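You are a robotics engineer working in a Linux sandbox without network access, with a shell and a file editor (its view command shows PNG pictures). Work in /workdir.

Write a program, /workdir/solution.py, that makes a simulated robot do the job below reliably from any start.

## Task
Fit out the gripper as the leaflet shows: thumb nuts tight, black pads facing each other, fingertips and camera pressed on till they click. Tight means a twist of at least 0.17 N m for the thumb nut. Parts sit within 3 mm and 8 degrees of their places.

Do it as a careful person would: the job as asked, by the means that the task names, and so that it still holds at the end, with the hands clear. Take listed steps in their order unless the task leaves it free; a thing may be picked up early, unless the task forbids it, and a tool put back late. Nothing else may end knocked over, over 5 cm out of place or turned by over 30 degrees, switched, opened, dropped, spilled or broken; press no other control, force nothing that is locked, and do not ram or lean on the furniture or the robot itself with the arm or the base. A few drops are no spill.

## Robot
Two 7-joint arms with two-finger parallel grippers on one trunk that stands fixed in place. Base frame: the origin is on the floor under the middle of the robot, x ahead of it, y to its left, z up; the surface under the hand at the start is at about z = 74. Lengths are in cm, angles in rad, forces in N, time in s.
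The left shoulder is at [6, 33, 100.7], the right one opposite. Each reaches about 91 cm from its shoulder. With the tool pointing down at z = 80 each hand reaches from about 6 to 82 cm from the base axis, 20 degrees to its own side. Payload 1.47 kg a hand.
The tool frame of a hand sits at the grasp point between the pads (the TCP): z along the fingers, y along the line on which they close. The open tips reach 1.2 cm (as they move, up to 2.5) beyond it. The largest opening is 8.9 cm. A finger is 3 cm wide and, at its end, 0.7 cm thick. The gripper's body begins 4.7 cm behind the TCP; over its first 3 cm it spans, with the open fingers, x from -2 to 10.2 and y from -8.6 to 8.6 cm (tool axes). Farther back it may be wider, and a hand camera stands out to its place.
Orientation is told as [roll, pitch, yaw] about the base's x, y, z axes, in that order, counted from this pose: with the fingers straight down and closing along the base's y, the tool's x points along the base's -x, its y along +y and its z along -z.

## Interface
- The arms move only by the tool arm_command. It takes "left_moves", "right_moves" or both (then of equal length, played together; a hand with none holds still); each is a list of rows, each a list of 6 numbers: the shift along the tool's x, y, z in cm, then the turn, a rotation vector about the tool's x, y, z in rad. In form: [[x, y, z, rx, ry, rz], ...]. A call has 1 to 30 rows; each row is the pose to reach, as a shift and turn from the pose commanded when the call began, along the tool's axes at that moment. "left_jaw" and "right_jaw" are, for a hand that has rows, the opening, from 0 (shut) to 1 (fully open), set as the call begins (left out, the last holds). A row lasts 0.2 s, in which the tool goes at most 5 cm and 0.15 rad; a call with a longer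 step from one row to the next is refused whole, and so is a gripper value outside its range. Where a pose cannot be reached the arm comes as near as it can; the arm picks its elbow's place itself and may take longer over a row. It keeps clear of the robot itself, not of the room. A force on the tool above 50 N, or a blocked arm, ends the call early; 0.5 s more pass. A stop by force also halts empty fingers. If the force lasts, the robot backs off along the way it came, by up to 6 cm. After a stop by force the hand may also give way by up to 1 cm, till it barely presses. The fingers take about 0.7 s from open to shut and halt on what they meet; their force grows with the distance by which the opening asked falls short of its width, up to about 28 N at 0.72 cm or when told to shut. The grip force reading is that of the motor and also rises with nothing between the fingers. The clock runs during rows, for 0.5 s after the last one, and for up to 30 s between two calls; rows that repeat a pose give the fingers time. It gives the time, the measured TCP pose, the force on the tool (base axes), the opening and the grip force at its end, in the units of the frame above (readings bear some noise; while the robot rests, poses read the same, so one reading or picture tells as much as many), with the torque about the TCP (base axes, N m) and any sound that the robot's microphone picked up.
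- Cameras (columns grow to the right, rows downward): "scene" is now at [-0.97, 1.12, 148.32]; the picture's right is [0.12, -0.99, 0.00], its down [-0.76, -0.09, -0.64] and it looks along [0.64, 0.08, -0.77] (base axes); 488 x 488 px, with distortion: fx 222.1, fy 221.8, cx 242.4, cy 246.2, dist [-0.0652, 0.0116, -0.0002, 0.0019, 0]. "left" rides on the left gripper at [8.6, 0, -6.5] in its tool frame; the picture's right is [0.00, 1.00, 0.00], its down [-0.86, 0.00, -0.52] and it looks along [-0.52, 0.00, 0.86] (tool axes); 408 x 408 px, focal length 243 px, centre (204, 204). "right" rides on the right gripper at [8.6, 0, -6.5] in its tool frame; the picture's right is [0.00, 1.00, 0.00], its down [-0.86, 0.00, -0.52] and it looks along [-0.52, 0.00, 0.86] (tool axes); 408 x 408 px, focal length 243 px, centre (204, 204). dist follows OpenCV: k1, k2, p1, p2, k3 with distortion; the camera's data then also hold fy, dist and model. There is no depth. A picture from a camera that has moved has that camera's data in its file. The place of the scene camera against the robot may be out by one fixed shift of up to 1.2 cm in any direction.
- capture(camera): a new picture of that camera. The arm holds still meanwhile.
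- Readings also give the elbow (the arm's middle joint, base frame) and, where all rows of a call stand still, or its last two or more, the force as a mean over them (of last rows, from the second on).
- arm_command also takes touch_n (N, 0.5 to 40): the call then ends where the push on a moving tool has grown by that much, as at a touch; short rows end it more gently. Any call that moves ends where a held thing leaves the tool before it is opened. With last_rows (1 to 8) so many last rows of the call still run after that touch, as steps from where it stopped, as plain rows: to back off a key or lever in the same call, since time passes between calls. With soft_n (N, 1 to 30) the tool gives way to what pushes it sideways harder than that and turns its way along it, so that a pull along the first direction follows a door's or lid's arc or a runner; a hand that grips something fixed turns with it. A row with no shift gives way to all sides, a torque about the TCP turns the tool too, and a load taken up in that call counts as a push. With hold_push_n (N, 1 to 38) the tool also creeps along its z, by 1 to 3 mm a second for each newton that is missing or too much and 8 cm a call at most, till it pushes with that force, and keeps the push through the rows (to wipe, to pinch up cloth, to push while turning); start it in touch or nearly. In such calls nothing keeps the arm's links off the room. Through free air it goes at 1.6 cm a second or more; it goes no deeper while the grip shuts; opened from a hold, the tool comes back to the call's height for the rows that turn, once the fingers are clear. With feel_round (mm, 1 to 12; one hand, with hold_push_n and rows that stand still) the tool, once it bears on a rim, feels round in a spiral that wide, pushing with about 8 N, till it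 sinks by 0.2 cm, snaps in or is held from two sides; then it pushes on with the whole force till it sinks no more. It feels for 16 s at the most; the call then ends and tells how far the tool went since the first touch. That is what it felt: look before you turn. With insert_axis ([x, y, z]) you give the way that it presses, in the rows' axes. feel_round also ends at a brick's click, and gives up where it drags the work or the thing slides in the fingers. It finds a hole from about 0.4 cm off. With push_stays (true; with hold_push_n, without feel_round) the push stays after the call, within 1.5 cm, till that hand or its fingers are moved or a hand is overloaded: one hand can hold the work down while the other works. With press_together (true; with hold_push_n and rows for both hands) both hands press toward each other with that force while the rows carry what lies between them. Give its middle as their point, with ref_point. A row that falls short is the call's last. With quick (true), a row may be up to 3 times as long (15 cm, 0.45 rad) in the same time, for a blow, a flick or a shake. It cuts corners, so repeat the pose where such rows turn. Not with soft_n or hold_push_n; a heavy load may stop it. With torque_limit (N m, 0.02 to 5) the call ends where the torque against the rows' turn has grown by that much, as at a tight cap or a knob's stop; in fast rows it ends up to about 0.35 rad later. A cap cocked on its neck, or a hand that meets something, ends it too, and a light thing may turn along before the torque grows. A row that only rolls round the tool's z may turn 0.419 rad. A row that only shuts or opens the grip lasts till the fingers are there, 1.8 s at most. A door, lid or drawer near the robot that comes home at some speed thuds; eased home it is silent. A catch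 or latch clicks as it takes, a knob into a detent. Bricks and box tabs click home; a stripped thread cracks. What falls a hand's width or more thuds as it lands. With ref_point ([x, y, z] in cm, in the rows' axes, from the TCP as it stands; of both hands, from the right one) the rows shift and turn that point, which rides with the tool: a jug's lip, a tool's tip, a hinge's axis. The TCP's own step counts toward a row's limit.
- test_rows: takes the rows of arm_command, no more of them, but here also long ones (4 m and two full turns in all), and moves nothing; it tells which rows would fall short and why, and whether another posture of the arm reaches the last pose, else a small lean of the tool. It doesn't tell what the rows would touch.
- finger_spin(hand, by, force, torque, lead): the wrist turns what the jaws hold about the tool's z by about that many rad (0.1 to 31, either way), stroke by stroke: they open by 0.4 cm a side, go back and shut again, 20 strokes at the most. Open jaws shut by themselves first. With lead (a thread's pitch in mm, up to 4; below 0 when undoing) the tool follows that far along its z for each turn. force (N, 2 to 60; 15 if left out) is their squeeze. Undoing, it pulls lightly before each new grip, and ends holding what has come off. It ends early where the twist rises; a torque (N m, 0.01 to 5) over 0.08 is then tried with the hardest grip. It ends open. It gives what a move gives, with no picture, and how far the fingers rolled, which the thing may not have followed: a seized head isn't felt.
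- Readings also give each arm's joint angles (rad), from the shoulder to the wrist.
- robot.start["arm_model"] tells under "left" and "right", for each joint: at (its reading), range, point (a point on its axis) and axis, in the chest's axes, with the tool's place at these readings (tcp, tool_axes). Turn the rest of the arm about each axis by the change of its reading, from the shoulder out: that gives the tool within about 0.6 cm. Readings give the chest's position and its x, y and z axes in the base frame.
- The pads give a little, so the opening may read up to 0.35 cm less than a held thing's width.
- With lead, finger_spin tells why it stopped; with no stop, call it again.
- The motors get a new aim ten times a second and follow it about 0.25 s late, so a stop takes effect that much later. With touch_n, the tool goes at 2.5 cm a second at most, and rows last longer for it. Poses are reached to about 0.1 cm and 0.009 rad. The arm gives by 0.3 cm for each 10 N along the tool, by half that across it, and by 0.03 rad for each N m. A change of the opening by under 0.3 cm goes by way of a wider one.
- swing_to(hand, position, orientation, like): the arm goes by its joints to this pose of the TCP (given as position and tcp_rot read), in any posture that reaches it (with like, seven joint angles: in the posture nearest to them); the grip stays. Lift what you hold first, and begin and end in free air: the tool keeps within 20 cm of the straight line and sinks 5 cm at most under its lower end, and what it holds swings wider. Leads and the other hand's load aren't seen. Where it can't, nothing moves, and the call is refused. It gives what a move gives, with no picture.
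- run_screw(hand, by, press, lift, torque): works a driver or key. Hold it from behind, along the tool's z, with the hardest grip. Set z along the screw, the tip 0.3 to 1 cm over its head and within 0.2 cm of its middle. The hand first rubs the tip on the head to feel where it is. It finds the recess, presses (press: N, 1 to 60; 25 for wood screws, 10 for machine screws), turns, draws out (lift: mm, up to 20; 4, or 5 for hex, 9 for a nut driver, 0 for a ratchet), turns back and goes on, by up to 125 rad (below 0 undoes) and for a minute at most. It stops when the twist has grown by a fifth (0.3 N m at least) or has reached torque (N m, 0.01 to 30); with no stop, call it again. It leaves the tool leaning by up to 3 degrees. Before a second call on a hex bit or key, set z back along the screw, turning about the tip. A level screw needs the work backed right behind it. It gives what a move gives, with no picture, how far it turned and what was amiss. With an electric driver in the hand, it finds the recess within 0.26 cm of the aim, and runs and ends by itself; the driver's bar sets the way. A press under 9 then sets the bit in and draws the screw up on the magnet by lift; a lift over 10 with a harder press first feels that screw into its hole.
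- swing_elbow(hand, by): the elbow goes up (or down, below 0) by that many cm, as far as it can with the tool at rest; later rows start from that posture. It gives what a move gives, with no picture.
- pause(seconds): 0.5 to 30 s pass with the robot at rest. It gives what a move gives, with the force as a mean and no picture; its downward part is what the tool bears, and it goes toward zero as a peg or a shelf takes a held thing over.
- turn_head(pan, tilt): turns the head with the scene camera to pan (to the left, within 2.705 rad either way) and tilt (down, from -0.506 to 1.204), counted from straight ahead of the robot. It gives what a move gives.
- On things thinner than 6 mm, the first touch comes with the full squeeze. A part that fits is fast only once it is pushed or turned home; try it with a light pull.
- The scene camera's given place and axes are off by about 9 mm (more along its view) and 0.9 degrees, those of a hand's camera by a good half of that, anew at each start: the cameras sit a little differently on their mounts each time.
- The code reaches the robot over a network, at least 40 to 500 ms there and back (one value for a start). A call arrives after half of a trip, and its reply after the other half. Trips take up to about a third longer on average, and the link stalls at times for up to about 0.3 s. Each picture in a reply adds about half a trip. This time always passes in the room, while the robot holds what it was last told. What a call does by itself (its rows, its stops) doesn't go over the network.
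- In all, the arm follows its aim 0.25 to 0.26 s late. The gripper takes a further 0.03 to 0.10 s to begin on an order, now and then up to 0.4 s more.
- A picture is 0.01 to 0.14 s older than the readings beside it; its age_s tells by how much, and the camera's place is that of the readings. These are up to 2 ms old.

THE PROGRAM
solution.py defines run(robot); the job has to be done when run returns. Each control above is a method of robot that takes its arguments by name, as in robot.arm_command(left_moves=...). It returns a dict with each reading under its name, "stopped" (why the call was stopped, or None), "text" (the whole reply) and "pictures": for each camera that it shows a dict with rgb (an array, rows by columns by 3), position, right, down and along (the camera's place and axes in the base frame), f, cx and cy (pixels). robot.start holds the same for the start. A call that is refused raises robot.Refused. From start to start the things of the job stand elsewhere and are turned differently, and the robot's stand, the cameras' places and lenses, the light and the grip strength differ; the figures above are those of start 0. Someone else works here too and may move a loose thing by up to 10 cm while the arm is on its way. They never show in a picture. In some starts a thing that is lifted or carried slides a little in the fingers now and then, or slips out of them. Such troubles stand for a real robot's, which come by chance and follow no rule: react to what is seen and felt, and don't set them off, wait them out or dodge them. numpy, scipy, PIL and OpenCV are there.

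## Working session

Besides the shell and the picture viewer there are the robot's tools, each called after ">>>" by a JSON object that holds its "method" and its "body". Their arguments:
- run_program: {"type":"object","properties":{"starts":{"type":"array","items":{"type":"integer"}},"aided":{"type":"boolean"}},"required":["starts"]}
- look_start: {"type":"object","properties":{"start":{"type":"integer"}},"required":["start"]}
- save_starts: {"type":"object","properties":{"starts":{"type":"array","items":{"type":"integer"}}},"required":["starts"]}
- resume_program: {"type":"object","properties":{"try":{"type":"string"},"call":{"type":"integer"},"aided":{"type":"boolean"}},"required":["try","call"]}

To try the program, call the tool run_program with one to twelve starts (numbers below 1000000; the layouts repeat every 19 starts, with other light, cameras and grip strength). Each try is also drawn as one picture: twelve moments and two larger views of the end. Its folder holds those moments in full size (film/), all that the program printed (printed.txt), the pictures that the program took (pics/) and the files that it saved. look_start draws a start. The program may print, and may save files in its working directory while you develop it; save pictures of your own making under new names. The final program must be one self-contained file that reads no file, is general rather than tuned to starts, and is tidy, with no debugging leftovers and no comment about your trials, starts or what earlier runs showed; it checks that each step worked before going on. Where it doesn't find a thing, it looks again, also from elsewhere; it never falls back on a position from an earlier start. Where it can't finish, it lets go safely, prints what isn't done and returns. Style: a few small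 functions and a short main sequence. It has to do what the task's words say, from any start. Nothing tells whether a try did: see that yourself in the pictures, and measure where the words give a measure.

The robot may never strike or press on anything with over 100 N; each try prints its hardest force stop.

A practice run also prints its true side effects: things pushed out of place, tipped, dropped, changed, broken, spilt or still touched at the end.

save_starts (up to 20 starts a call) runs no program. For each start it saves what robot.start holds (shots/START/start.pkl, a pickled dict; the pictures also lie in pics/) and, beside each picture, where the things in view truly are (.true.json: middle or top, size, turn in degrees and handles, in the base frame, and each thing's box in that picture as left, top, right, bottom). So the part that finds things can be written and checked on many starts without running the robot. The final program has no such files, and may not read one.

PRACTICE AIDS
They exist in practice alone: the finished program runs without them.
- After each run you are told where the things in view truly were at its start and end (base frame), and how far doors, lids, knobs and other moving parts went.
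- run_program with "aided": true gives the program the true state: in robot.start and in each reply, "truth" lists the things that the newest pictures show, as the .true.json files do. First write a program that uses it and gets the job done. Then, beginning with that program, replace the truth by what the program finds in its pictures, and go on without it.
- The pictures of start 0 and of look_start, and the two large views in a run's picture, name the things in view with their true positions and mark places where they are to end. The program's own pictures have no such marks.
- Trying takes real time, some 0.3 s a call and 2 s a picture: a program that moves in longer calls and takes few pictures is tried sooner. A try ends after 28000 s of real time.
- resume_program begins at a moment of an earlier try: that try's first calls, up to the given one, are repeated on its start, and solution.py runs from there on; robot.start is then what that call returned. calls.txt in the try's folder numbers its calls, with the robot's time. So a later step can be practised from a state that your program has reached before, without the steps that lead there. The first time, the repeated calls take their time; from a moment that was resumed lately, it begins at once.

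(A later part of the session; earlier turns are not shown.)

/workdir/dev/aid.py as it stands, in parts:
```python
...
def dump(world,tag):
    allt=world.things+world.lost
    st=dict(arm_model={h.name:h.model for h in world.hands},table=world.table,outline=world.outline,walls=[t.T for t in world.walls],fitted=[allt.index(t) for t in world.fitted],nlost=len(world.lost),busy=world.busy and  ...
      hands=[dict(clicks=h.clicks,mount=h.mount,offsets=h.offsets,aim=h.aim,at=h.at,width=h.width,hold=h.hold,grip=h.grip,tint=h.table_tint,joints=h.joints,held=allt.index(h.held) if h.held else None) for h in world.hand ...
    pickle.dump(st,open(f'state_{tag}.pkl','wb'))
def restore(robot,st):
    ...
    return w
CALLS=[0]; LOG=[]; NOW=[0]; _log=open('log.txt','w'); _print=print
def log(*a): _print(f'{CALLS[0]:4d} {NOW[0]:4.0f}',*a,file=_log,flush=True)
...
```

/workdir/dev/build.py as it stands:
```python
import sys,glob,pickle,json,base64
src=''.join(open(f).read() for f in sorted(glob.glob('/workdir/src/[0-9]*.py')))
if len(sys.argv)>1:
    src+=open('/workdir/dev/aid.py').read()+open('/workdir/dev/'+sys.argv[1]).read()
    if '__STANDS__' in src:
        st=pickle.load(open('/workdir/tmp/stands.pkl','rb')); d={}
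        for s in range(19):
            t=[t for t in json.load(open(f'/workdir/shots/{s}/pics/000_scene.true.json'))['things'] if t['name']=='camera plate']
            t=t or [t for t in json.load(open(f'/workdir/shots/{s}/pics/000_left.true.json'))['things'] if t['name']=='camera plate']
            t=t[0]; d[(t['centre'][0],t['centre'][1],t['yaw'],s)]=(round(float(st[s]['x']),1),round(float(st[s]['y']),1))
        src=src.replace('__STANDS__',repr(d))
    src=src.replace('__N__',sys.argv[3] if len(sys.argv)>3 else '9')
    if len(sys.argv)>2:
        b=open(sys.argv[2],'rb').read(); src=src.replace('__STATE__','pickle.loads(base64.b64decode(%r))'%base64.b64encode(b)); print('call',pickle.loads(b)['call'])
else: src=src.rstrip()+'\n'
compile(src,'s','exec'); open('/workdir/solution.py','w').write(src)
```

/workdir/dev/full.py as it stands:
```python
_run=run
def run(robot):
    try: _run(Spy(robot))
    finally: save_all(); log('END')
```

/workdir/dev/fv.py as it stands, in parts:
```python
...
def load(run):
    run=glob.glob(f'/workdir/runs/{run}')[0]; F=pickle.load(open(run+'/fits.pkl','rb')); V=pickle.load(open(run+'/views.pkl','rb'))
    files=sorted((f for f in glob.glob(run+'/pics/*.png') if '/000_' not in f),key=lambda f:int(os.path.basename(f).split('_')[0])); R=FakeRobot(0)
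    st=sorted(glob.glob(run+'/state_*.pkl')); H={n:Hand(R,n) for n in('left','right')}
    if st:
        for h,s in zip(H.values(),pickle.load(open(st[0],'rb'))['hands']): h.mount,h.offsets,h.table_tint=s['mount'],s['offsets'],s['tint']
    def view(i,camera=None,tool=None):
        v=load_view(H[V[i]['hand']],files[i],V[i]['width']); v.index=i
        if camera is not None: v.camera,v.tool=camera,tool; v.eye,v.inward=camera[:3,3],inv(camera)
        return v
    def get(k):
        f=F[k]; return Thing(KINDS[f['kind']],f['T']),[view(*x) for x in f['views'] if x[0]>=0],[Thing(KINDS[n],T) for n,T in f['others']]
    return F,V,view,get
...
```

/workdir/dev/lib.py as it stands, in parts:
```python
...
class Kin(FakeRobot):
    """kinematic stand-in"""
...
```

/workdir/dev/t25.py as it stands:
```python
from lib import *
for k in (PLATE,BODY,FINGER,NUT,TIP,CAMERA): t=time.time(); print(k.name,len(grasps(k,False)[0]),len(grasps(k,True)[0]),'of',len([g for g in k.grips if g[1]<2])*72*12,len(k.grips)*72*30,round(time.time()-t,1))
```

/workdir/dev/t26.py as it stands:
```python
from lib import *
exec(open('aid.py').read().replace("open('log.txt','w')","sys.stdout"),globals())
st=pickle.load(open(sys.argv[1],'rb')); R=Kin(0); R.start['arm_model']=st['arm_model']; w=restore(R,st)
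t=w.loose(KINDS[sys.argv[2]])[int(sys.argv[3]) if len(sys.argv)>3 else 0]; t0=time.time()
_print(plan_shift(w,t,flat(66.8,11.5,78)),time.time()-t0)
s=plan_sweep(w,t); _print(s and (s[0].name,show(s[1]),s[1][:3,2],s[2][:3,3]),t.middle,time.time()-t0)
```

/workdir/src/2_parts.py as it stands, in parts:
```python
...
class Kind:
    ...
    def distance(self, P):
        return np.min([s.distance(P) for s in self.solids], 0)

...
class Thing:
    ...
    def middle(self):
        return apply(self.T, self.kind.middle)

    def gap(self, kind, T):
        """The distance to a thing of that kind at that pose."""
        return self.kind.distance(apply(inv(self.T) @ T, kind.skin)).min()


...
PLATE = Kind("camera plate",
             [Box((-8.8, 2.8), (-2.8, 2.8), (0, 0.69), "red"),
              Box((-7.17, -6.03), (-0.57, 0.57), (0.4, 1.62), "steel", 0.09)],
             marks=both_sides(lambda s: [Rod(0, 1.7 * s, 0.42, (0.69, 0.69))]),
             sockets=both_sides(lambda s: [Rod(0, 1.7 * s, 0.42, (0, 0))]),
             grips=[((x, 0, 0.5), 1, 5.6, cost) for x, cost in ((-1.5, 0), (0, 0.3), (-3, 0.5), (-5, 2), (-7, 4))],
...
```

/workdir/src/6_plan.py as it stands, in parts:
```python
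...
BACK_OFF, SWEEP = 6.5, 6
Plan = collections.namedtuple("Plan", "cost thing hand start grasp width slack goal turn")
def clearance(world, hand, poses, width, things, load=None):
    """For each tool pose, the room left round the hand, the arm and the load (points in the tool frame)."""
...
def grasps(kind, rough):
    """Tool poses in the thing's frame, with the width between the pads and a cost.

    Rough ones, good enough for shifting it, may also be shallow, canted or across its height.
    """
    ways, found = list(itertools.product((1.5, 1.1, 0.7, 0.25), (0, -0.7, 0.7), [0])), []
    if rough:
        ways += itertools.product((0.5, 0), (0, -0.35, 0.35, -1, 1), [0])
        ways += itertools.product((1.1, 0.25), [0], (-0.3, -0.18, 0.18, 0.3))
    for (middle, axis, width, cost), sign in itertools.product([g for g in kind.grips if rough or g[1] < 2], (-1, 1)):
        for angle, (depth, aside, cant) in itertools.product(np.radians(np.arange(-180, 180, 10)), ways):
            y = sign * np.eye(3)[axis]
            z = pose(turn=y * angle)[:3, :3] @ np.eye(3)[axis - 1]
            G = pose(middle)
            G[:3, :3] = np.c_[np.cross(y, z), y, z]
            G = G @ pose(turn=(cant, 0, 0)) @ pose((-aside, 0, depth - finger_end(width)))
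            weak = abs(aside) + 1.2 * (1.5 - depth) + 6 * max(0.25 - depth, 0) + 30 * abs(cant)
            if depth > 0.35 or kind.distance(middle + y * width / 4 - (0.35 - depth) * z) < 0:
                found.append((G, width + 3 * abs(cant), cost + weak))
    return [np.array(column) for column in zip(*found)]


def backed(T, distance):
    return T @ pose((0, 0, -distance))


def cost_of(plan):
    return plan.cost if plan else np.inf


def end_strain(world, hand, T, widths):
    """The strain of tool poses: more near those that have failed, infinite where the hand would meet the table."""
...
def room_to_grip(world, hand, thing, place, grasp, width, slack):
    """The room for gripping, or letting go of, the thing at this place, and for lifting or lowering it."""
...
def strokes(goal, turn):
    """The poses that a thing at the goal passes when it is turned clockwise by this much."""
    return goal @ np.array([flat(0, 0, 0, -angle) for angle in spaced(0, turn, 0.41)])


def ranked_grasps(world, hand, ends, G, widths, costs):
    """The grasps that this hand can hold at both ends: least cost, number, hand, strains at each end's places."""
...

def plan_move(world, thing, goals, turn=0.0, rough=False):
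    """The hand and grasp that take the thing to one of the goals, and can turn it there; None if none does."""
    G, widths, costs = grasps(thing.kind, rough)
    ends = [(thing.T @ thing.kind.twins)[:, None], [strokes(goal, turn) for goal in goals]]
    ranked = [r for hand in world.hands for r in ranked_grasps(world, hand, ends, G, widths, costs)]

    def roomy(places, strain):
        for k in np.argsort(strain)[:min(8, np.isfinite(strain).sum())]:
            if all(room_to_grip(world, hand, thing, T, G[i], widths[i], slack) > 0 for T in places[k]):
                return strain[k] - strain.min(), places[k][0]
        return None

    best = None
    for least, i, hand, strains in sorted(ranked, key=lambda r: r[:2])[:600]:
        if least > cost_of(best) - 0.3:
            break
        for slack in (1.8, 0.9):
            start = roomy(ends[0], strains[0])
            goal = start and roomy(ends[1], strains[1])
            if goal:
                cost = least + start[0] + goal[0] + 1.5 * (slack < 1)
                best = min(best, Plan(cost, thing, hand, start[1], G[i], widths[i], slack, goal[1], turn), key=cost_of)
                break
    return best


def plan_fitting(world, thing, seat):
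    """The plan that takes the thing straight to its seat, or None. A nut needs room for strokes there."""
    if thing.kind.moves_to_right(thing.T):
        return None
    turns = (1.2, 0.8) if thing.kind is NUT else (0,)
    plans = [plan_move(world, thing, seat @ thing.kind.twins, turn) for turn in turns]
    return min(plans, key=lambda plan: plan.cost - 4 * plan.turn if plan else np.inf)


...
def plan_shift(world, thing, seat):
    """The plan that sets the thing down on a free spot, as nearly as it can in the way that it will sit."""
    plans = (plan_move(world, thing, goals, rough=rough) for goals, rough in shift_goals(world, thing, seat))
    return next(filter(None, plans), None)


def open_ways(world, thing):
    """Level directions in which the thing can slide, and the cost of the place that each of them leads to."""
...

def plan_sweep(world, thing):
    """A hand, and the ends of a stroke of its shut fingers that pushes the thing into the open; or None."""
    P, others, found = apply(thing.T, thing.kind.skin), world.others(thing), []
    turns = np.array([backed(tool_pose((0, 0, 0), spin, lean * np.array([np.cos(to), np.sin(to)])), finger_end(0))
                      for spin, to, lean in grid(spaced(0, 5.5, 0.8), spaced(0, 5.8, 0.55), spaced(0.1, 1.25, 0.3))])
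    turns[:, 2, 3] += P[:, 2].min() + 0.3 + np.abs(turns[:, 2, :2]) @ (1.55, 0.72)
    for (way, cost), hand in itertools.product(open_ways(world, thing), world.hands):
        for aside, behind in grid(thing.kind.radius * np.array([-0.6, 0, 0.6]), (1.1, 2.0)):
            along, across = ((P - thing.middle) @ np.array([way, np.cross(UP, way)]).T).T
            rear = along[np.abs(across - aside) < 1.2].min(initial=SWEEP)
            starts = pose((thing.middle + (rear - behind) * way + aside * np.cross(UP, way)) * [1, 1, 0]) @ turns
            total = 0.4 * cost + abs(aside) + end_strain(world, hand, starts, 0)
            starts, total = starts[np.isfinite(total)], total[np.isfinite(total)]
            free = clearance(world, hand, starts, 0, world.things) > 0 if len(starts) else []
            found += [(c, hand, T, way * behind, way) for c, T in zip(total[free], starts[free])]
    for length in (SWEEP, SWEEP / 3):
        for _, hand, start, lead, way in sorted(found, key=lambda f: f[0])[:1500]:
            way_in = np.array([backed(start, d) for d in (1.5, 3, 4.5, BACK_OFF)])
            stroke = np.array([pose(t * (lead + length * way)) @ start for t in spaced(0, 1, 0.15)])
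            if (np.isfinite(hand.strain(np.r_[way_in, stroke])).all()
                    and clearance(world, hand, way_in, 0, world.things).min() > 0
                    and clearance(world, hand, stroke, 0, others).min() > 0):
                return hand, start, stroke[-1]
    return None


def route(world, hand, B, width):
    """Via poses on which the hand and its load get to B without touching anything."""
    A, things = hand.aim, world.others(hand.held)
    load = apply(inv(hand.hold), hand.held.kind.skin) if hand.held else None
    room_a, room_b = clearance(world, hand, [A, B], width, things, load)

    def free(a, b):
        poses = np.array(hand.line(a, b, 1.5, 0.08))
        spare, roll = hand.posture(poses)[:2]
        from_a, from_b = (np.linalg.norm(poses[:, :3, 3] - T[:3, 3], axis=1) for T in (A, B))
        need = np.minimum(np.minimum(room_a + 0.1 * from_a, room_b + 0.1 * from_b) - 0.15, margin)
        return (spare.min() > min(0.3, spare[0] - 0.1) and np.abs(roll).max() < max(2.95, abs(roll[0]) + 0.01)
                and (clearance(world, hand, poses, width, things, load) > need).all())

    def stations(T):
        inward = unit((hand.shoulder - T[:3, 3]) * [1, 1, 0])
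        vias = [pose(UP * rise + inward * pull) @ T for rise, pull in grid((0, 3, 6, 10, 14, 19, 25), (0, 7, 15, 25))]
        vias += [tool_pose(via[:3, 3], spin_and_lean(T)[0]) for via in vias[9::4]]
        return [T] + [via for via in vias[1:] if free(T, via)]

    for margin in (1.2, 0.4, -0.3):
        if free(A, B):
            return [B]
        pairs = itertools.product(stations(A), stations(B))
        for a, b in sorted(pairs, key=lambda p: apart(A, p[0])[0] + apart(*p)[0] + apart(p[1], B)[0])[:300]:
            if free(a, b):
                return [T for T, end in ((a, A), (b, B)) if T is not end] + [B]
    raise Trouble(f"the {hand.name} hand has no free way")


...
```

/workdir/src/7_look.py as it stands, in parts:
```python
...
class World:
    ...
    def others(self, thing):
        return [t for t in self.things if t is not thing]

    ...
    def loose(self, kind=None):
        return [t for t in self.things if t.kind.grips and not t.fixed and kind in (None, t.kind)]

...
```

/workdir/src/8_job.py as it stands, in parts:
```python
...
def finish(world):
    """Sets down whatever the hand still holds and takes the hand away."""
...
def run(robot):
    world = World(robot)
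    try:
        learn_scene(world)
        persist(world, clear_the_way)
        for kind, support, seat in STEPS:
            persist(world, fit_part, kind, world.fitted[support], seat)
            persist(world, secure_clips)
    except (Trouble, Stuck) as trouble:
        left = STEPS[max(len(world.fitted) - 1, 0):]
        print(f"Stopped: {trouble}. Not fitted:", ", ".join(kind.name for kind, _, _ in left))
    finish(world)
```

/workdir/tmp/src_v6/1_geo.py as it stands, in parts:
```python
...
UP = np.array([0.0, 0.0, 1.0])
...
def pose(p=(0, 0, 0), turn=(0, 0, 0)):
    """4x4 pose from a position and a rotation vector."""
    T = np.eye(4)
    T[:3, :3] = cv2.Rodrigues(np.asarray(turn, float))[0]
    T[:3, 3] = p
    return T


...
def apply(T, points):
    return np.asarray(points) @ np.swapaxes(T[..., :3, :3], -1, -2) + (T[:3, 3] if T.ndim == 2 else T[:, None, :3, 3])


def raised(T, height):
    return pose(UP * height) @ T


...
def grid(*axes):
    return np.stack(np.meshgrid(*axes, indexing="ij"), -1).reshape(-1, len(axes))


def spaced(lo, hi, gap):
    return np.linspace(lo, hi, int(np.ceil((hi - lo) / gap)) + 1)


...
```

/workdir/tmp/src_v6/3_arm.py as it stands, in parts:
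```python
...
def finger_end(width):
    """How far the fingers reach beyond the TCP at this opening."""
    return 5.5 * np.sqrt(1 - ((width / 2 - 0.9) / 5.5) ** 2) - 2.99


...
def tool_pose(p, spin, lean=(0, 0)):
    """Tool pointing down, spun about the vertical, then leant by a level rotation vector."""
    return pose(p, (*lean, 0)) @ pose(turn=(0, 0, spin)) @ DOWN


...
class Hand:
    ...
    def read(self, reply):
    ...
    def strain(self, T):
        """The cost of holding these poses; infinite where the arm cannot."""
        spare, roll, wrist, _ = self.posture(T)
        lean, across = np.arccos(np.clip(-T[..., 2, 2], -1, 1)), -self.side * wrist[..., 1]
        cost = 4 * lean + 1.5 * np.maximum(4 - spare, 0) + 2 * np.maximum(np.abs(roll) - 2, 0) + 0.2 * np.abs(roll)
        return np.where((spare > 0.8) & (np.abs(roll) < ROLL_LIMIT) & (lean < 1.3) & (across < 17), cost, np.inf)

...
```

```bash
cd /workdir; grep -vE "== state|mem" runs/033_start87/log.txt | cut -c1-200 | head -70
```

```text
 144  282   find camera plate 3 fl 74.0 1.40 #0 [55.9 21.3 75.5] rest 0 z[-0.24  0.05  0.97] x[0.19 0.98 0.  ]
 155  307   find camera plate 6 fl 74.0 1.42 #1 [55.9 21.3 75.5] rest 0 z[-0.25  0.04  0.97] x[0.19 0.98 0.  ]
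 155  307    refit #2 0.77 [0.11 0.49 0.02] [-0.    -0.    -0.248]
 155  307    refit #3 1.44 [ 0.01 -0.    0.05] [-0.    -0.     0.003]
 167  336   find plate rest 3 fl 74.0 1.43 #4 [59.3 30.6 74.7] rest 0 z[-0.  0.  1.] x[-0.97  0.24 -0.  ]
 178  360   find plate rest 6 fl 74.0 1.49 #5 [59.3 30.6 74.7] rest 0 z[-0. -0.  1.] x[-0.97  0.24 -0.  ]
 178  360    refit #6 1.42 [ 0.   -0.04  0.01] [0.    0.    0.001]
 180  365 PRINT shift camera plate
 180  365 PRINT sweep left [61.3   23.509 76.866] [3.055 0.002 0.08 ] to [53.783 20.772 76.866]
 186  389 PRINT Trying again: the camera plate could not be gripped where it lay
 198  410   find camera plate 3 fl 74.0 1.52 #7 [49.6 20.5 74.9] rest 0 z[-0. -0.  1.] x[0. 1. 0.]
 209  436   find camera plate 6 fl 74.0 1.54 #8 [49.6 20.5 74.8] rest 0 z[-0. -0.  1.] x[0. 1. 0.]
 209  436    refit #9 1.45 [ 0.03 -0.01 -0.  ] [ 0.    0.   -0.01]
 209  436    refit #10 1.49 [ 0.02  0.01 -0.  ] [-0.     0.    -0.001]
 210  440  pick camera plate cost 2.0 left w5.6+1.8 turn 0 from [49.6 20.5 74.8] G[-1.5  0.   2.4] pick -90/0 place -180/0 rest 0>0 to [63.8 11.5 78.9] z[-0. -0.  1.]
 214  449    refit #11 1.35 [-0.02  0.    0.  ] [-0.     0.     0.001]
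 217  452    refit #12 1.37 [ 0.01 -0.02 -0.  ] [0.    0.    0.001]
 217  452    refit #13 1.45 [ 0.01 -0.01 -0.  ] [0. 0. 0.]
 225  466    hold #14 q 0.9 0.9 moved [-0.   -0.03  0.02] [-0.001  0.001  0.   ] w 5.61
 228  468    hold #15 q 0.92 0.92 moved [-0.  0.  0.] [ 0.001 -0.     0.   ] w 5.61
 230  471    arm_co: row 10 (left hand): touch;  F [-1.4, 0.2, 0.5] Tz 0.0 w 5.61
 231  473   inserted [ 0.01  0.06 -0.06] [ 0.002 -0.001 -0.001]
 231  473   let go F [0.9 0.  0. ] w 5.61
 236  479      seat #16 q=0.83 [66.847 11.534 77.962] [ 0.001  0.009 -0.002]
 236  479      seat #17 q=0.80 [66.81  11.537 77.997] [-0.007 -0.003 -0.   ]
 236  479      seat #18 q=0.35 [66.838 11.437 78.563] [-0.006  0.013  0.005]
 236  479      seat #19 q=0.24 [66.792 11.467 78.905] [-0.001  0.022  0.025]
 236  479   seated [66.799 11.493 78.047] [ 0. -0.  0.]
```

```bash
cd /workdir; python3 - <<'E'
def sub(f,a,b):
    s=open(f).read(); assert s.count(a)==1,(f,a,s.count(a)); open(f,'w').write(s.replace(a,b))
s=open('src/6_plan.py').read()
a=s.index('def plan_sweep('); b=s.index('def route(')
s=s[:a]+'''def push_starts(world, thing):
    """Yields free poses of shut fingers just behind the thing: cost, hand, pose, way and distance to the thing."""
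    P = apply(thing.T, thing.kind.skin)
    turns = np.array([backed(tool_pose((0, 0, 0), spin, lean * np.array([np.cos(to), np.sin(to)])), finger_end(0))
                      for spin, to, lean in grid(spaced(0, 5.5, 0.8), spaced(0, 5.8, 0.55), spaced(0.1, 1.25, 0.3))])
    turns[:, 2, 3] += P[:, 2].min() + 0.3 + np.abs(turns[:, 2, :2]) @ (1.55, 0.72)
    for (way, cost), hand in itertools.product(open_ways(world, thing), world.hands):
        along, across = ((P - thing.middle) @ np.array([way, np.cross(UP, way)]).T).T
        for aside, behind in grid(thing.kind.radius * np.array([-0.6, 0, 0.6]), (1.1, 2.0)):
            rear = along[np.abs(across - aside) < 1.2].min(initial=SWEEP)
            starts = pose((thing.middle + (rear - behind) * way + aside * np.cross(UP, way)) * [1, 1, 0]) @ turns
            total = 0.4 * cost + abs(aside) + end_strain(world, hand, starts, 0)
            starts, total = starts[np.isfinite(total)], total[np.isfinite(total)]
            for k in np.flatnonzero(clearance(world, hand, starts, 0, world.things) > 0) if len(starts) else ():
                yield total[k], hand, starts[k], way, behind


def plan_sweep(world, thing):
    """A hand, and the ends of a stroke of its shut fingers that pushes the thing into the open; or None."""
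    starts = sorted(push_starts(world, thing), key=lambda start: start[0])[:1500]
    for length, (_, hand, start, way, behind) in itertools.product((SWEEP, SWEEP / 3), starts):
        way_in = np.array([backed(start, d) for d in (1.5, 3, 4.5, BACK_OFF)])
        stroke = np.array([pose(t * (behind + length) * way) @ start for t in spaced(0, 1, 0.15)])
        if (np.isfinite(hand.strain(np.r_[way_in, stroke])).all()
                and clearance(world, hand, way_in, 0, world.things).min() > 0
                and clearance(world, hand, stroke, 0, world.others(thing)).min() > 0):
            return hand, start, stroke[-1]
    return None


'''+s[b:]
a=s.index('def plan_move('); b=s.index('def plan_fitting(')
s=s[:a]+'''def roomy_place(world, hand, thing, places, strain, hold):
    """Of these places, the easiest with room for the hold (grasp, width, slack): its added strain and its pose."""
    for k in np.argsort(strain)[:min(8, np.isfinite(strain).sum())]:
        if all(room_to_grip(world, hand, thing, T, *hold) > 0 for T in places[k]):
            return strain[k] - strain.min(), places[k][0]
    return None


def plan_move(world, thing, goals, turn=0.0, rough=False):
    """The hand and grasp that take the thing to one of the goals, and can turn it there; None if none does."""
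    G, widths, costs = grasps(thing.kind, rough)
    ends, best = [(thing.T @ thing.kind.twins)[:, None], [strokes(goal, turn) for goal in goals]], None
    ranked = [r for hand in world.hands for r in ranked_grasps(world, hand, ends, G, widths, costs)]
    for least, i, hand, strains in sorted(ranked, key=lambda r: r[:2])[:600]:
        if least > cost_of(best) - 0.3:
            break
        for slack in (1.8, 0.9):
            hold = G[i], widths[i], slack
            start = roomy_place(world, hand, thing, ends[0], strains[0], hold)
            goal = start and roomy_place(world, hand, thing, ends[1], strains[1], hold)
            if goal:
                cost = least + start[0] + goal[0] + 1.5 * (slack < 1)
                best = min(best, Plan(cost, thing, hand, start[1], *hold, goal[1], turn), key=cost_of)
                break
    return best


'''+s[b:]
open('src/6_plan.py','w').write(s)
sub('src/8_job.py','''", ".join(kind.name for kind, _, _ in left))
    finish(world)''','''", ".join(kind.name for kind, _, _ in left) or "nothing")
    finally:
        finish(world)''')
E
awk 'length>120{print FILENAME": "FNR": "length}' src/*.py; tail -18 src/8_job.py; cd dev; time python3 t12.py 0 5 2>&1 | tail -5; time python3 t22.py 3 28 41 2>&1 | tail
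```

```text
            let_go(hand, hand.grip + 1.8)
        if hand:
            park(world, hand)


def run(robot):
    world = World(robot)
    try:
        learn_scene(world)
        persist(world, clear_the_way)
        for kind, support, seat in STEPS:
            persist(world, fit_part, kind, world.fitted[support], seat)
            persist(world, secure_clips)
    except (Trouble, Stuck) as trouble:
        left = STEPS[max(len(world.fitted) - 1, 0):]
        print(f"Stopped: {trouble}. Not fitted:", ", ".join(kind.name for kind, _, _ in left) or "nothing")
    finally:
        finish(world)
0 | SWEEP l(39)[-1. -8.] Trying again: the camera plate could not be gripped where it lay ate l2(0/0) ody l1(0/0) ger r8(20/20) (shift>0) ger l6(10/10) ger r6(20/20) nut l3(0/0)t0.8 nut r6(20/20)t0.8 tip l2(0/0) tip l2(0/0) era l5(10/10) 
       l:j3=0.9,swings=16.0 r:ey=-34.6,swings=22.0 wall-gap 3.4
5 era l4(10/10) (shift>0) | ate l5(0/0) ody l1(0/0) ger l2(10/10) ger l4(0/0) nut l5(10/10)t1.2 nut r8(20/20)t1.2 tip l2(0/0) tip l0(0/0) era l5(10/10) 
       l:j3=0.8,swings=11.0 r:ey=-34.4,swings=17.0 wall-gap 3.6
3 L 14  plate rest 0 [-5. 15.  1.] 3s ate l7(10/10) (shift>0) ate l2(0/0)
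28 L 11 gertip rest 5 [8. 1. 1.] 36s SWEEP l(39)[ 1. -8.] !fingertip could not be gripped where it lay SWEEP r(55)[5. 5.] !fingertip could not be gripped where it lay !fingertip could not be gripped where it lay STUCK lost
41 L 11 camera rest 3 [-6. -5.  2.] 81s SWEEP r(55)[-8.  0.] !wrist camera could not be gripped where it lay era r10(60/30) (shift>2) era l11(50/40) (shift>0) era l5(10/10)
real	2m3.310s
user	2m29.845s
sys	0m2.175s

real	1m59.765s
user	2m53.400s
sys	0m3.592s
```

```bash
cd /workdir/dev; cat t12.py; cat par.sh; grep -l "" ../runs/*start{0,19,38,57,76}/log.txt 2>/dev/null | while read f; do echo $f; grep -E "pick" $f | head -3 | cut -c1-200; done 2>/dev/null | tail -20
```

```text
# offline: whole job with the kinematic robot and perfect sight
from t6 import *
import builtins
OUT=[]
def confirm(w,t,v): return t.T
def see_hold(w,h): h.held.T=h.at@inv(h.hold); return None,1
def fit(*a,**k): return 1
def held_at(w,h): h.held.T=h.at@inv(h.hold); return h.held.T
import lib
def patch():
    g=vars(lib); g.update(confirm=confirm,see_hold=see_hold,fit=fit,held_at=held_at)
    def insert(w,p,s):
        h=p.hand; goal=g['hover'](w,p,s,inv(s.T)@p.goal); h.slide(goal@h.hold); held_at(w,h); return goal
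    def sits_at(w,h,t,goal): return True
    def set_down(w,h,goal,o):
        travel(w,h,raised(goal,3)@h.hold); h.slide(goal@h.hold); held_at(w,h); t=h.held; let_go(h,o); t.shifted=True; t.T=t.kind.settled(t.T,w.table) if t.kind.turned(t.T[None],t.kind.settled(t.T,w.table))[0]<1.2 else t.T; t.T=t.kind.settled(t.T,w.table); OUT.append('(shift>%d)'%t.kind.nearest_rest(t.T)[0])
    _pick=g['pick']
    def pick(w,p):
        OUT.append(f"{p.thing.kind.name.split()[-1][-3:]} {p.hand.name[0]}{p.cost:.0f}({np.degrees(np.linalg.norm(spin_and_lean(p.start@p.grasp)[1])):.0f}/{np.degrees(np.linalg.norm(spin_and_lean(p.goal@p.grasp)[1])):.0f})"+(f"t{p.turn}" if p.turn else '')); W[0]=p.width; _pick(w,p)
    _jaws=Hand.jaws
    Hand.jaws=lambda s,w:_jaws(s,W[0] if w<W[0] else w)
    def find_lost(w):
        if w.lost and not SW: raise Stuck('lost')
        if w.lost:
            t=w.lost.pop(); h,a,b=SW.pop(); d=b[:3,3]-a[:3,3]; T=pose(d-1.0*unit(d))@t.T; t.T=t.kind.settled(T,w.floor(apply(T,t.kind.middle))); w.things.append(t)
    SW=[]; _sweep=g['sweep']
    def sweep(w,h,a,b):
        OUT.append(f"SWEEP {h.name[0]}({np.degrees(np.linalg.norm(spin_and_lean(a)[1])):.0f}){(b[:3,3]-a[:3,3])[:2].round(0)}"); W[0]=0; _sweep(w,h,a,b); SW.append((h,a,b))
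    g.update(sweep=sweep)
    g.update(insert=insert,sits_at=sits_at,set_down=set_down,pick=pick,tighten=lambda *a:True,find_lost=find_lost,print=lambda *a:OUT.append(' '.join(map(str,a))))
W=[0]
def world_of(s):
    w=real_world(s); w.walls=[w.things.pop()]; w.fitted=[w.things[0]]; w.outline=np.float32([(30,-55),(110,-55),(110,60),(30,60)])
    park(w,w.hands[0]); park(w,w.hands[1]); return w
if __name__=='__main__':
  patch(); JOINTS[0]=True
  for s in map(int,sys.argv[1:]):
    w=world_of(s); OUT.clear(); t0=time.time()
    try:
        things=w.things; w.things=things[:2]
        for h in w.hands: overview(w,h)
        for h in w.hands[::-1]: round_the_stand(w,h,things[0])
        w.things=things
        persist(w,clear_the_way); OUT.append('|')
        for kind,support,seat in STEPS: persist(w,fit_part,kind,w.fitted[support],seat)
        finish(w)
    except (Stuck,Trouble) as e: OUT.append('STUCK '+str(e))
    builtins.print(s,' '.join(OUT)[:420],'\n      ',' '.join(n[0]+':'+','.join(f'{k}={v:.1f}' for k,v in st.items() if dict(ey=n=='right',j1=v>2,j3=v>.7,j5=v>2,j7=v>2.95,j6=v>2.9,j6m=v<-1.5,j4=v<.3,err=v>.1,swings=1)[k]) for n,st in w.robot.stat.items()),'wall-gap %.1f'%(w.robot.stat['right']['ey']-w.things[0].T[1,3]+62-12.5),flush=True)
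#!/bin/bash
# par.sh script : run over 19 layouts on 2 cores
export OMP_NUM_THREADS=1 OPENBLAS_NUM_THREADS=1
cd /workdir; python3 $1 0 2 4 6 8 10 12 14 16 18 > tmp/p0.txt 2>&1 & python3 $1 1 3 5 7 9 11 13 15 17 > tmp/p1.txt 2>&1; wait; cat tmp/p0.txt tmp/p1.txt
../runs/024_start57/log.txt
  91  164  pick camera plate cost 6.1 left w5.6+1.8 turn 0.0 from [44.9 27.5 76. ] G[0.7 0.  2.3] pick 95/24 place 115/24
 114  194  pick camera plate cost 1.7 left w5.6+1.8 turn 0 from [36.2  9.8 74.8] G[-1.5  0.   2.4] pick 111/0 place 180/0
 140  232  pick gripper body cost 0.6 left w5.0+1.8 turn 0 from [72.6 33.5 78.2] G[0. 0. 5.] pick 104/0 place 90/0
```

```bash
cd /workdir/dev; cat > t27.py <<'E'
from lib import *
exec(open('aid.py').read().replace("open('log.txt','w')","sys.stdout"),globals())
seen=set()
for run in sorted(glob.glob('../runs/0[23]*'),reverse=True):
    L=int(run.split('start')[1])%19; f=sorted(glob.glob(run+'/state_*.pkl'),key=lambda f:int(f.split('_')[-1][:-4]))
    if L in seen or not f: continue
    st=pickle.load(open(f[0],'rb'))
    if len(st.get('fitted',[]))!=1 or st['nlost'] or st['call']>115: continue
    seen.add(L); R=Kin(0); R.start['arm_model']=st['arm_model']; w=restore(R,st); t=w.loose(PLATE)[0]; seat=raised(w.fitted[0].T,4)
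    p=plan_fitting(w,t,seat); q=plan_shift(w,t,seat)
    _print(L,run[8:],'fit',p and ('%.1f'%p.cost,p.grasp[:3,3].round(2)),'shift',q and ('%.1f'%q.cost,q.grasp[:3,3].round(2),q.slack),t.T[:3,2].round(2))
E
python3 t27.py | sort -n
```

```text
0 024_start57 fit None shift None [-0.31  0.06  0.95]
2 024_start59 fit ('12.5', array([-3.33,  0.  ,  2.39])) shift ('2.4', array([-1.5 ,  0.  ,  2.42]), 1.8) [-0.04 -0.1   0.99]
4 026_start80 fit ('1.9', array([-1.5 ,  0.  ,  2.42])) shift ('1.8', array([-1.5 ,  0.  ,  2.42]), 1.8) [0. 0. 1.]
5 029_start81 fit ('4.7', array([-1.5 ,  0.  ,  2.42])) shift ('2.0', array([-1.5 ,  0.  ,  2.42]), 1.8) [-0. -0.  1.]
6 026_start82 fit ('3.6', array([-1.5 ,  0.  ,  2.42])) shift ('3.5', array([-1.5 ,  0.  ,  2.42]), 1.8) [-0.05  0.15  0.99]
7 026_start83 fit ('2.6', array([-1.5 ,  0.  ,  2.42])) shift ('2.8', array([-0.  ,  0.  ,  2.42]), 1.8) [ 0.11 -0.15  0.98]
8 028_start84 fit ('4.1', array([-5.  ,  0.  ,  1.97])) shift ('2.2', array([-1.5 ,  0.  ,  2.42]), 1.8) [-0.15 -0.03  0.99]
9 028_start85 fit ('2.0', array([-1.5 ,  0.  ,  2.42])) shift ('1.9', array([-1.5 ,  0.  ,  2.42]), 1.8) [0. 0. 1.]
10 030_start86 fit ('2.6', array([-1.5 ,  0.  ,  2.42])) shift ('2.4', array([-1.5 ,  0.  ,  2.42]), 1.8) [-0.19  0.01  0.98]
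11 030_start87 fit ('5.6', array([-1.5 ,  0.  ,  2.42])) shift ('3.0', array([-1.5 ,  0.  ,  2.42]), 1.8) [-0.18 -0.12  0.98]
12 030_start88 fit ('1.7', array([-1.5 ,  0.  ,  2.42])) shift ('1.6', array([-1.5 ,  0.  ,  2.42]), 1.8) [ 0.   -0.01  1.  ]
13 030_start89 fit ('2.9', array([-1.5 ,  0.  ,  2.42])) shift ('2.9', array([-1.5 ,  0.  ,  2.42]), 1.8) [-0. -0.  1.]
14 024_start71 fit ('3.0', array([-1.83,  0.  ,  2.39])) shift ('3.6', array([-1.14,  0.  ,  2.51]), 1.8) [ 0.19 -0.11  0.97]
15 025_start72 fit ('3.9', array([-3.7 ,  0.  ,  2.42])) shift ('3.8', array([-3.7 ,  0.  ,  2.42]), 1.8) [0.18 0.05 0.98]
16 025_start73 fit ('5.9', array([-7.  ,  0.  ,  2.42])) shift ('5.8', array([-7.  ,  0.  ,  2.42]), 1.8) [0. 0. 1.]
17 025_start74 fit ('2.9', array([-1.5 ,  0.  ,  2.42])) shift ('2.8', array([-1.5 ,  0.  ,  2.42]), 1.8) [-0.11  0.12  0.99]Traceback (most recent call last):
  File "/workdir/dev/t27.py", line 5, in <module>
    L=int(run.split('start')[1])%19; f=sorted(glob.glob(run+'/state_*.pkl'),key=lambda f:int(f.split('_')[-1][:-4]))
                                       ~~~~~~^^^^^^^^^^^^^^^^^^^^^^^^^^^^^^^^^^^^^^^^^^^^^^^^^^^^^^^^^^^^^^^^^^^^^^^
  File "/workdir/dev/t27.py", line 5, in <lambda>
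    L=int(run.split('start')[1])%19; f=sorted(glob.glob(run+'/state_*.pkl'),key=lambda f:int(f.split('_')[-1][:-4]))
                                                                                         ~~~^^^^^^^^^^^^^^^^^^^^^^^
ValueError: invalid literal for int() with base 10: 'survey'
```

```bash
cd /workdir; python3 - <<'E'
s=open('src/6_plan.py').read()
a=s.index("            if depth > 0.35 or kind"); b=s.index("                found.append((G, width")
s=s[:a]+'''            pad = apply(G, [(x, width / 4, finger_end(width) - 0.35) for x in (-1.2, 0, 1.2)])
            if depth > 0.35 or kind.distance(pad).min() < 0:
'''+s[b:]
open('src/6_plan.py','w').write(s)
E
cd dev; python3 t25.py; python3 t27.py 2>/dev/null | sort -n | head -3;  python3 t26.py ../runs/033_start87/state_180.pkl 'camera plate'
```

```text
camera plate 4080 9990 of 4320 10800 1.2
gripper body 864 4320 of 864 4320 0.6
gripper finger 2592 8640 of 2592 8640 0.9
thumb nut 864 4316 of 864 4320 0.4
fingertip 1728 6480 of 1728 6480 0.6
wrist camera 1728 6480 of 1728 6480 0.6
0 024_start57 fit None shift ('9.2', array([0.38, 0.  , 2.64]), 1.8) [-0.31  0.06  0.95]
2 024_start59 fit ('12.5', array([-3.33,  0.  ,  2.39])) shift ('2.4', array([-1.5 ,  0.  ,  2.42]), 1.8) [-0.04 -0.1   0.99]
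4 026_start80 fit ('1.9', array([-1.5 ,  0.  ,  2.42])) shift ('1.8', array([-1.5 ,  0.  ,  2.42]), 1.8) [0. 0. 1.]
None 1.2695317268371582
('left', '[61.3   23.509 76.866] [3.055 0.002 0.08 ]', array([ 0.052, -0.085, -0.995]), array([53.783, 20.772, 76.866])) [55.89  21.286 75.513] 5.664069652557373
```

```bash
cd /workdir; sed -i 's/for x in (-1.2, 0, 1.2)\])/for x in spaced(-1.2, 1.2, 0.6)])/' src/6_plan.py; cd dev; python3 t25.py | head -1; cat > t28.py <<'E'
from fv import *
exec(open('aid.py').read().replace("open('log.txt','w')","sys.stdout"),globals())
run='../runs/024_start57'; f=sorted(glob.glob(run+'/state_*.pkl'),key=lambda f:int(f.split('_')[-1][:-4]))
st=pickle.load(open(f[0],'rb')); R=Kin(0); R.start['arm_model']=st['arm_model']; w=restore(R,st); t=w.loose(PLATE)[0]
G,W,C=grasps(PLATE,True); out=[]
for h in w.hands:
    s=end_strain(w,h,t.T@G,W)
    for i in np.flatnonzero(np.isfinite(s)):
        for slack in (1.8,.9):
            r=room_to_grip(w,h,t,t.T,G[i],W[i],slack)
            if r>-.06:
                tips=apply(G[i],[(x,0,finger_end(W[i])) for x in(-1.2,0,1.2)])
                out.append((s[i]+C[i],h.name,slack,round(r,2),G[i][:3,3].round(2),G[i][:3,2].round(2),'bite',(.69-tips[:,2]).round(2))); break
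for o in sorted(out,key=lambda o:o[0])[:24]: _print(*o)
_print([(x.kind.name,x.middle.round(1),round(x.gap(PLATE,t.T),1)) for x in w.things if x.gap(PLATE,t.T)<8])
E
python3 t28.py; grep -E "find camera plate|refit|hold" ../runs/024_start57/log.txt | head -5; N=3 python3 fv.py 024_start57 5 6 15
```

```text
camera plate 4320 10610 of 4320 10800 1.3
3.5936984918776433 left 1.8 0.1 [0.66 0.   2.31] [-0.34  0.   -0.94] bite [0.01 0.42 0.84]
4.296863738592172 left 1.8 0.29 [-0.    0.    2.54] [-0.34  0.   -0.94] bite [-0.22  0.19  0.6 ]
4.442106281908067 left 1.8 0.14 [-0.37  0.    2.41] [-0.34  0.   -0.94] bite [-0.09  0.32  0.73]
4.48491048508788 left 1.8 0.07 [-1.15  0.    2.51] [-0.5   0.   -0.87] bite [-0.54  0.06  0.66]
4.7815563134548125 left 1.8 0.17 [0.35 0.   2.51] [-0.5   0.   -0.87] bite [-0.54  0.06  0.66]
4.782192180525333 left 1.8 0.08 [-0.03  0.    2.45] [-0.5   0.   -0.87] bite [-0.48  0.12  0.72]
4.904969544178567 left 1.8 0.1 [0.66 0.   2.31] [-0.34  0.   -0.94] bite [0.84 0.42 0.01]
4.921850732241061 left 1.8 0.19 [-1.5   0.    2.54] [-0.34  0.   -0.94] bite [-0.22  0.19  0.6 ]
5.3521108761856055 left 1.8 0.07 [0.7  0.   2.42] [-0.64  0.   -0.77] bite [-0.84 -0.07  0.7 ]
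5.394221441320067 left 1.8 0.33 [0.74 0.   2.54] [-0.34  0.   -0.94] bite [-0.22  0.19  0.6 ]
5.561728933433777 left 1.8 0.23 [-0.76  0.    2.54] [-0.34  0.   -0.94] bite [-0.22  0.19  0.6 ]
5.570151830318751 left 1.8 0.29 [-0.    0.    2.54] [-0.34  0.   -0.94] bite [ 0.6   0.19 -0.22]
5.635407194568296 left 1.8 0.14 [-0.43  0.    2.42] [-0.34  0.   -0.94] bite [-0.1   0.31  0.72]
5.70537064586014 left 1.8 0.14 [-0.37  0.    2.41] [-0.34  0.   -0.94] bite [ 0.73  0.32 -0.09]
5.742674197549492 left 1.8 0.24 [1.07 0.   2.42] [-0.34  0.   -0.94] bite [-0.1   0.31  0.72]
5.74579721803102 left 1.8 0.42 [0.41 0.   2.66] [-0.34  0.   -0.94] bite [-0.34  0.07  0.48]
5.775356980341249 left 1.8 0.11 [0.29 0.   2.15] [-0.17  0.   -0.98] bite [0.47 0.68 0.89]
5.879595455368937 left 1.8 0.09 [1.09 0.   2.38] [-0.5   0.   -0.87] bite [-0.41  0.19  0.79]
5.901085805911324 left 1.8 0.08 [0.63 0.   2.09] [-0.17  0.   -0.98] bite [0.53 0.74 0.95]
5.934069337125685 left 1.8 0.14 [-0.72  0.    2.56] [-0.5   0.   -0.87] bite [-0.58  0.02  0.61]
6.076572590631304 left 1.8 0.07 [-1.15  0.    2.51] [-0.5   0.   -0.87] bite [ 0.66  0.06 -0.54]
6.128897068208542 left 1.8 0.19 [-1.5   0.    2.54] [-0.34  0.   -0.94] bite [ 0.6   0.19 -0.22]
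6.184485667123388 left 1.8 0.32 [-1.09  0.    2.66] [-0.34  0.   -0.94] bite [-0.34  0.07  0.48]
6.195795521154391 left 1.8 0.35 [0.33 0.   2.39] [-0.17  0.   -0.98] bite [0.23 0.44 0.64]
[('camera plate', array([44.9, 27.5, 76. ]), np.float64(-0.3)), ('plate rest', array([49.1, 23.4, 74.7]), np.float64(0.0))]
  78  107   find camera plate 17 1.36 ('#5', array([44.9, 27.5, 76. ]), array([ 0.2 , -0.29, -1.52]))
  95  170    refit #15 1.29 [ 0.02  0.01 -0.01] [0.003 0.005 0.   ]
  99  174    refit #16 1.24 [-0.01  0.01  0.  ] [ 0.002  0.007 -0.   ]
  99  174    refit #17 1.37 [-0.01  0.01  0.  ] [ 0.002  0.008 -0.001]
 106  183    hold #18 q 0.94 0.94 moved [-0.1  0.   0.1] [-0.009  0.004 -0.013] w 5.66
```

```bash
cd /workdir/dev; python3 t27.py 2>/dev/null | sort -n | head -2;  python3 t26.py ../runs/033_start87/state_180.pkl 'camera plate'; cd ..; python3 dev/build.py full.py
```

```text
0 024_start57 fit None shift ('9.2', array([0.38, 0.  , 2.64]), 1.8) [-0.31  0.06  0.95]
2 024_start59 fit ('12.5', array([-3.33,  0.  ,  2.39])) shift ('2.4', array([-1.5 ,  0.  ,  2.42]), 1.8) [-0.04 -0.1   0.99]
None 1.2916920185089111
('left', '[61.3   23.509 76.866] [3.055 0.002 0.08 ]', array([ 0.052, -0.085, -0.995]), array([53.783, 20.772, 76.866])) [55.89  21.286 75.513] 5.51772403717041
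```

>>> {"method": "run_program", "body": {"starts": [90,91,92,93,94,95]}}

```text
start 90: the program ran to its end; ended at 1881 s after 1100 calls; force stops 0; side effects: none; picture: runs/034_start90/film.png
truly, at the start (base frame, cm): camera plate middle [68.0, 26.7, 76.1], turned -104.0 degrees; gripper body middle [80.7, 24.7, 78.1], turned -100.0 degrees; gripper finger middle [70.3, -22.0, 77.6], turned 152.0 degrees; gripper finger middle [69.2, -11.2, 77.6], turned -102.0 degrees; thumb nut middle [50.7, 13.4, 74.7], turned 80.0 degrees; fingertip middle [61.1, -5.6, 75.4], turned 121.0 degrees; thumb nut middle [53.1, 5.6, 74.7], turned -113.0 degrees; fingertip middle [78.8, -3.6, 75.4], turned 23.0 degrees; wrist camera middle [45.7, -20.1, 75.4], turned 12.0 degrees; plate rest middle [64.5, 29.7, 74.7], turned -119.0 degrees
truly, at the end (base frame, cm): camera plate middle [68.8, 6.5, 78.8], turned -90.0 degrees; gripper body middle [71.8, 6.5, 82.8], turned 89.0 degrees; gripper finger middle [71.8, 10.9, 89.0], turned 90.0 degrees; gripper finger middle [71.8, 2.1, 89.0], turned -91.0 degrees; thumb nut middle [71.8, 0.2, 86.9], turned 88.0 degrees; fingertip middle [71.8, 8.3, 92.6], turned 91.0 degrees; thumb nut middle [71.9, 12.8, 86.9], turned -140.0 degrees; fingertip middle [71.8, 4.7, 92.6], turned -91.0 degrees; wrist camera middle [65.2, 6.5, 80.1], turned 89.0 degrees; plate rest middle [64.4, 29.6, 74.7], turned -119.0 degrees

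start 91: the program ran to its end; ended at 1783 s after 982 calls; force stops 0; side effects: none; picture: runs/034_start91/film.png
truly, at the start (base frame, cm): camera plate middle [59.9, 32.8, 75.6], turned 177.0 degrees; gripper body middle [73.2, 29.5, 78.1], turned 104.0 degrees; gripper finger middle [56.4, -18.4, 77.6], turned 171.0 degrees; gripper finger middle [57.9, -28.9, 77.6], turned -132.0 degrees; thumb nut middle [68.0, -6.6, 74.7], turned 121.0 degrees; fingertip middle [55.8, 11.8, 75.4], turned -95.0 degrees; thumb nut middle [67.3, -1.6, 74.7], turned 150.0 degrees; fingertip middle [55.8, 17.3, 75.4], turned -99.0 degrees; wrist camera middle [60.8, -8.2, 75.4], turned 77.0 degrees; plate rest middle [60.4, 26.8, 74.7], turned -82.0 degrees
truly, at the end (base frame, cm): camera plate middle [63.8, 11.4, 78.8], turned -90.0 degrees; gripper body middle [66.8, 11.5, 82.8], turned 90.0 degrees; gripper finger middle [66.8, 7.1, 89.0], turned -89.0 degrees; gripper finger middle [66.8, 15.9, 89.0], turned 91.0 degrees; fingertip middle [66.7, 9.7, 92.6], turned -89.0 degrees; thumb nut middle [66.8, 5.2, 86.9], turned 155.0 degrees; fingertip middle [66.9, 13.2, 92.6], turned 91.0 degrees; wrist camera middle [60.2, 11.4, 80.1], turned -89.0 degrees; plate rest middle [60.4, 26.8, 74.7], turned -82.0 degrees

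start 92: the program ran to its end; ended at 1074 s after 600 calls; force stops 0; side effects: none; picture: runs/034_start92/film.png
truly, at the start (base frame, cm): camera plate middle [51.1, 20.2, 74.8], turned -178.0 degrees; gripper body middle [68.9, 30.3, 78.1], turned -160.0 degrees; gripper finger middle [71.6, -13.0, 77.6], turned 95.0 degrees; gripper finger middle [57.3, -29.8, 77.6], turned -76.0 degrees; thumb nut middle [56.0, 6.6, 74.7], turned 111.0 degrees; fingertip middle [46.8, -24.1, 75.4], turned 157.0 degrees; thumb nut middle [64.7, -13.5, 74.7], turned -42.0 degrees; fingertip middle [52.9, -7.4, 75.4], turned 24.0 degrees; wrist camera middle [44.7, -12.2, 75.4], turned -38.0 degrees; plate rest middle [58.8, 18.5, 74.7], turned -90.0 degrees
truly, at the end (base frame, cm): camera plate middle [63.8, 1.5, 78.8], turned -89.0 degrees; gripper body middle [66.8, 1.5, 82.8], turned 89.0 degrees; gripper finger middle [66.9, 5.9, 89.0], turned 88.0 degrees; gripper finger middle [66.7, -2.9, 89.0], turned -92.0 degrees; thumb nut middle [66.9, 7.8, 86.9], turned 57.0 degrees; fingertip middle [66.8, -0.3, 92.6], turned -93.0 degrees; thumb nut middle [66.7, -4.8, 86.9], turned 17.0 degrees; fingertip middle [66.8, 3.3, 92.6], turned 88.0 degrees; wrist camera middle [60.2, 1.4, 80.1], turned -89.0 degrees; plate rest middle [58.8, 18.5, 74.7], turned -90.0 degrees

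start 93: the program ran to its end; ended at 1358 s after 796 calls; force stops 0; side effects: none; picture: runs/034_start93/film.png
truly, at the start (base frame, cm): camera plate middle [48.2, 31.6, 75.7], turned 40.0 degrees; gripper body middle [72.0, 33.0, 78.1], turned -90.0 degrees; gripper finger middle [49.8, -5.0, 77.6], turned 20.0 degrees; gripper finger middle [71.8, -1.0, 77.6], turned -109.0 degrees; thumb nut middle [66.4, -12.7, 74.7], turned 156.0 degrees; fingertip middle [62.9, 0.0, 75.4], turned 44.0 degrees; thumb nut middle [48.5, 9.9, 74.7], turned 54.0 degrees; fingertip middle [80.1, -17.8, 75.4], turned 104.0 degrees; wrist camera middle [59.4, -18.8, 75.4], turned 28.0 degrees; plate rest middle [48.0, 24.0, 74.7], turned -66.0 degrees
truly, at the end (base frame, cm): camera plate middle [63.8, 11.4, 78.8], turned -89.0 degrees; gripper body middle [66.8, 11.5, 82.8], turned 89.0 degrees; gripper finger middle [66.8, 15.9, 89.0], turned 89.0 degrees; gripper finger middle [66.7, 7.1, 89.0], turned -93.0 degrees; thumb nut middle [66.7, 5.2, 86.9], turned -158.0 degrees; fingertip middle [66.8, 13.2, 92.6], turned 91.0 degrees; thumb nut middle [66.9, 17.8, 86.9], turned 17.0 degrees; fingertip middle [66.9, 9.7, 92.6], turned -93.0 degrees; wrist camera middle [60.2, 11.3, 80.1], turned -89.0 degrees; plate rest middle [48.0, 24.0, 74.7], turned -66.0 degrees

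start 94: the program ran to its end; ended at 1464 s after 825 calls; force stops 0; side effects: none; picture: runs/034_start94/film.png
truly, at the start (base frame, cm): camera plate middle [52.0, 4.4, 75.3], turned -97.0 degrees; gripper body middle [65.2, 32.9, 78.1], turned -4.0 degrees; gripper finger middle [93.5, -22.8, 77.6], turned 20.0 degrees; gripper finger middle [60.1, -23.1, 77.6], turned 127.0 degrees; thumb nut middle [69.3, 13.3, 74.7], turned 101.0 degrees; fingertip middle [44.0, 14.8, 75.4], turned -84.0 degrees; thumb nut middle [66.5, -11.4, 74.7], turned 128.0 degrees; fingertip middle [50.2, -5.8, 75.4], turned 66.0 degrees; wrist camera middle [73.3, -14.7, 75.4], turned -80.0 degrees; plate rest middle [58.8, 18.5, 74.7], turned -90.0 degrees
truly, at the end (base frame, cm): camera plate middle [63.8, 1.4, 78.8], turned -89.0 degrees; gripper body middle [66.8, 1.5, 82.8], turned -91.0 degrees; gripper finger middle [66.7, -3.0, 89.0], turned -92.0 degrees; gripper finger middle [66.9, 5.8, 89.0], turned 89.0 degrees; thumb nut middle [66.9, 7.8, 86.9], turned 109.0 degrees; fingertip middle [66.8, -0.3, 92.6], turned -92.0 degrees; thumb nut middle [66.7, -4.8, 86.9], turned 160.0 degrees; fingertip middle [66.8, 3.2, 92.6], turned 90.0 degrees; wrist camera middle [60.2, 1.3, 80.1], turned 91.0 degrees; plate rest middle [58.8, 18.5, 74.7], turned -90.0 degrees

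start 95: the program ran to its end; ended at 1321 s after 780 calls; force stops 0; side effects: none; picture: runs/034_start95/film.png
truly, at the start (base frame, cm): camera plate middle [44.9, 27.5, 76.0], turned -177.0 degrees; gripper body middle [72.6, 33.5, 78.1], turned 104.0 degrees; gripper finger middle [82.8, -19.5, 77.6], turned 25.0 degrees; gripper finger middle [71.2, -20.8, 77.6], turned -115.0 degrees; thumb nut middle [47.6, 2.2, 74.7], turned 117.0 degrees; fingertip middle [49.3, -4.3, 75.4], turned -63.0 degrees; thumb nut middle [70.0, -28.9, 74.7], turned 51.0 degrees; fingertip middle [55.8, 3.1, 75.4], turned -21.0 degrees; wrist camera middle [56.1, -3.3, 75.4], turned -29.0 degrees; plate rest middle [49.1, 23.3, 74.7], turned -100.0 degrees
truly, at the end (base frame, cm): camera plate middle [63.8, 11.6, 78.8], turned -91.0 degrees; gripper body middle [66.8, 11.5, 82.8], turned 89.0 degrees; gripper finger middle [66.9, 15.9, 89.0], turned 88.0 degrees; gripper finger middle [66.7, 7.1, 89.0], turned -91.0 degrees; thumb nut middle [66.9, 17.8, 86.9], turned 86.0 degrees; fingertip middle [66.8, 13.3, 92.6], turned 87.0 degrees; thumb nut middle [66.7, 5.2, 86.9], turned 54.0 degrees; fingertip middle [66.8, 9.7, 92.6], turned -91.0 degrees; wrist camera middle [60.2, 11.7, 80.1], turned -89.0 degrees; plate rest middle [49.2, 23.4, 74.7], turned -100.0 degrees
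```

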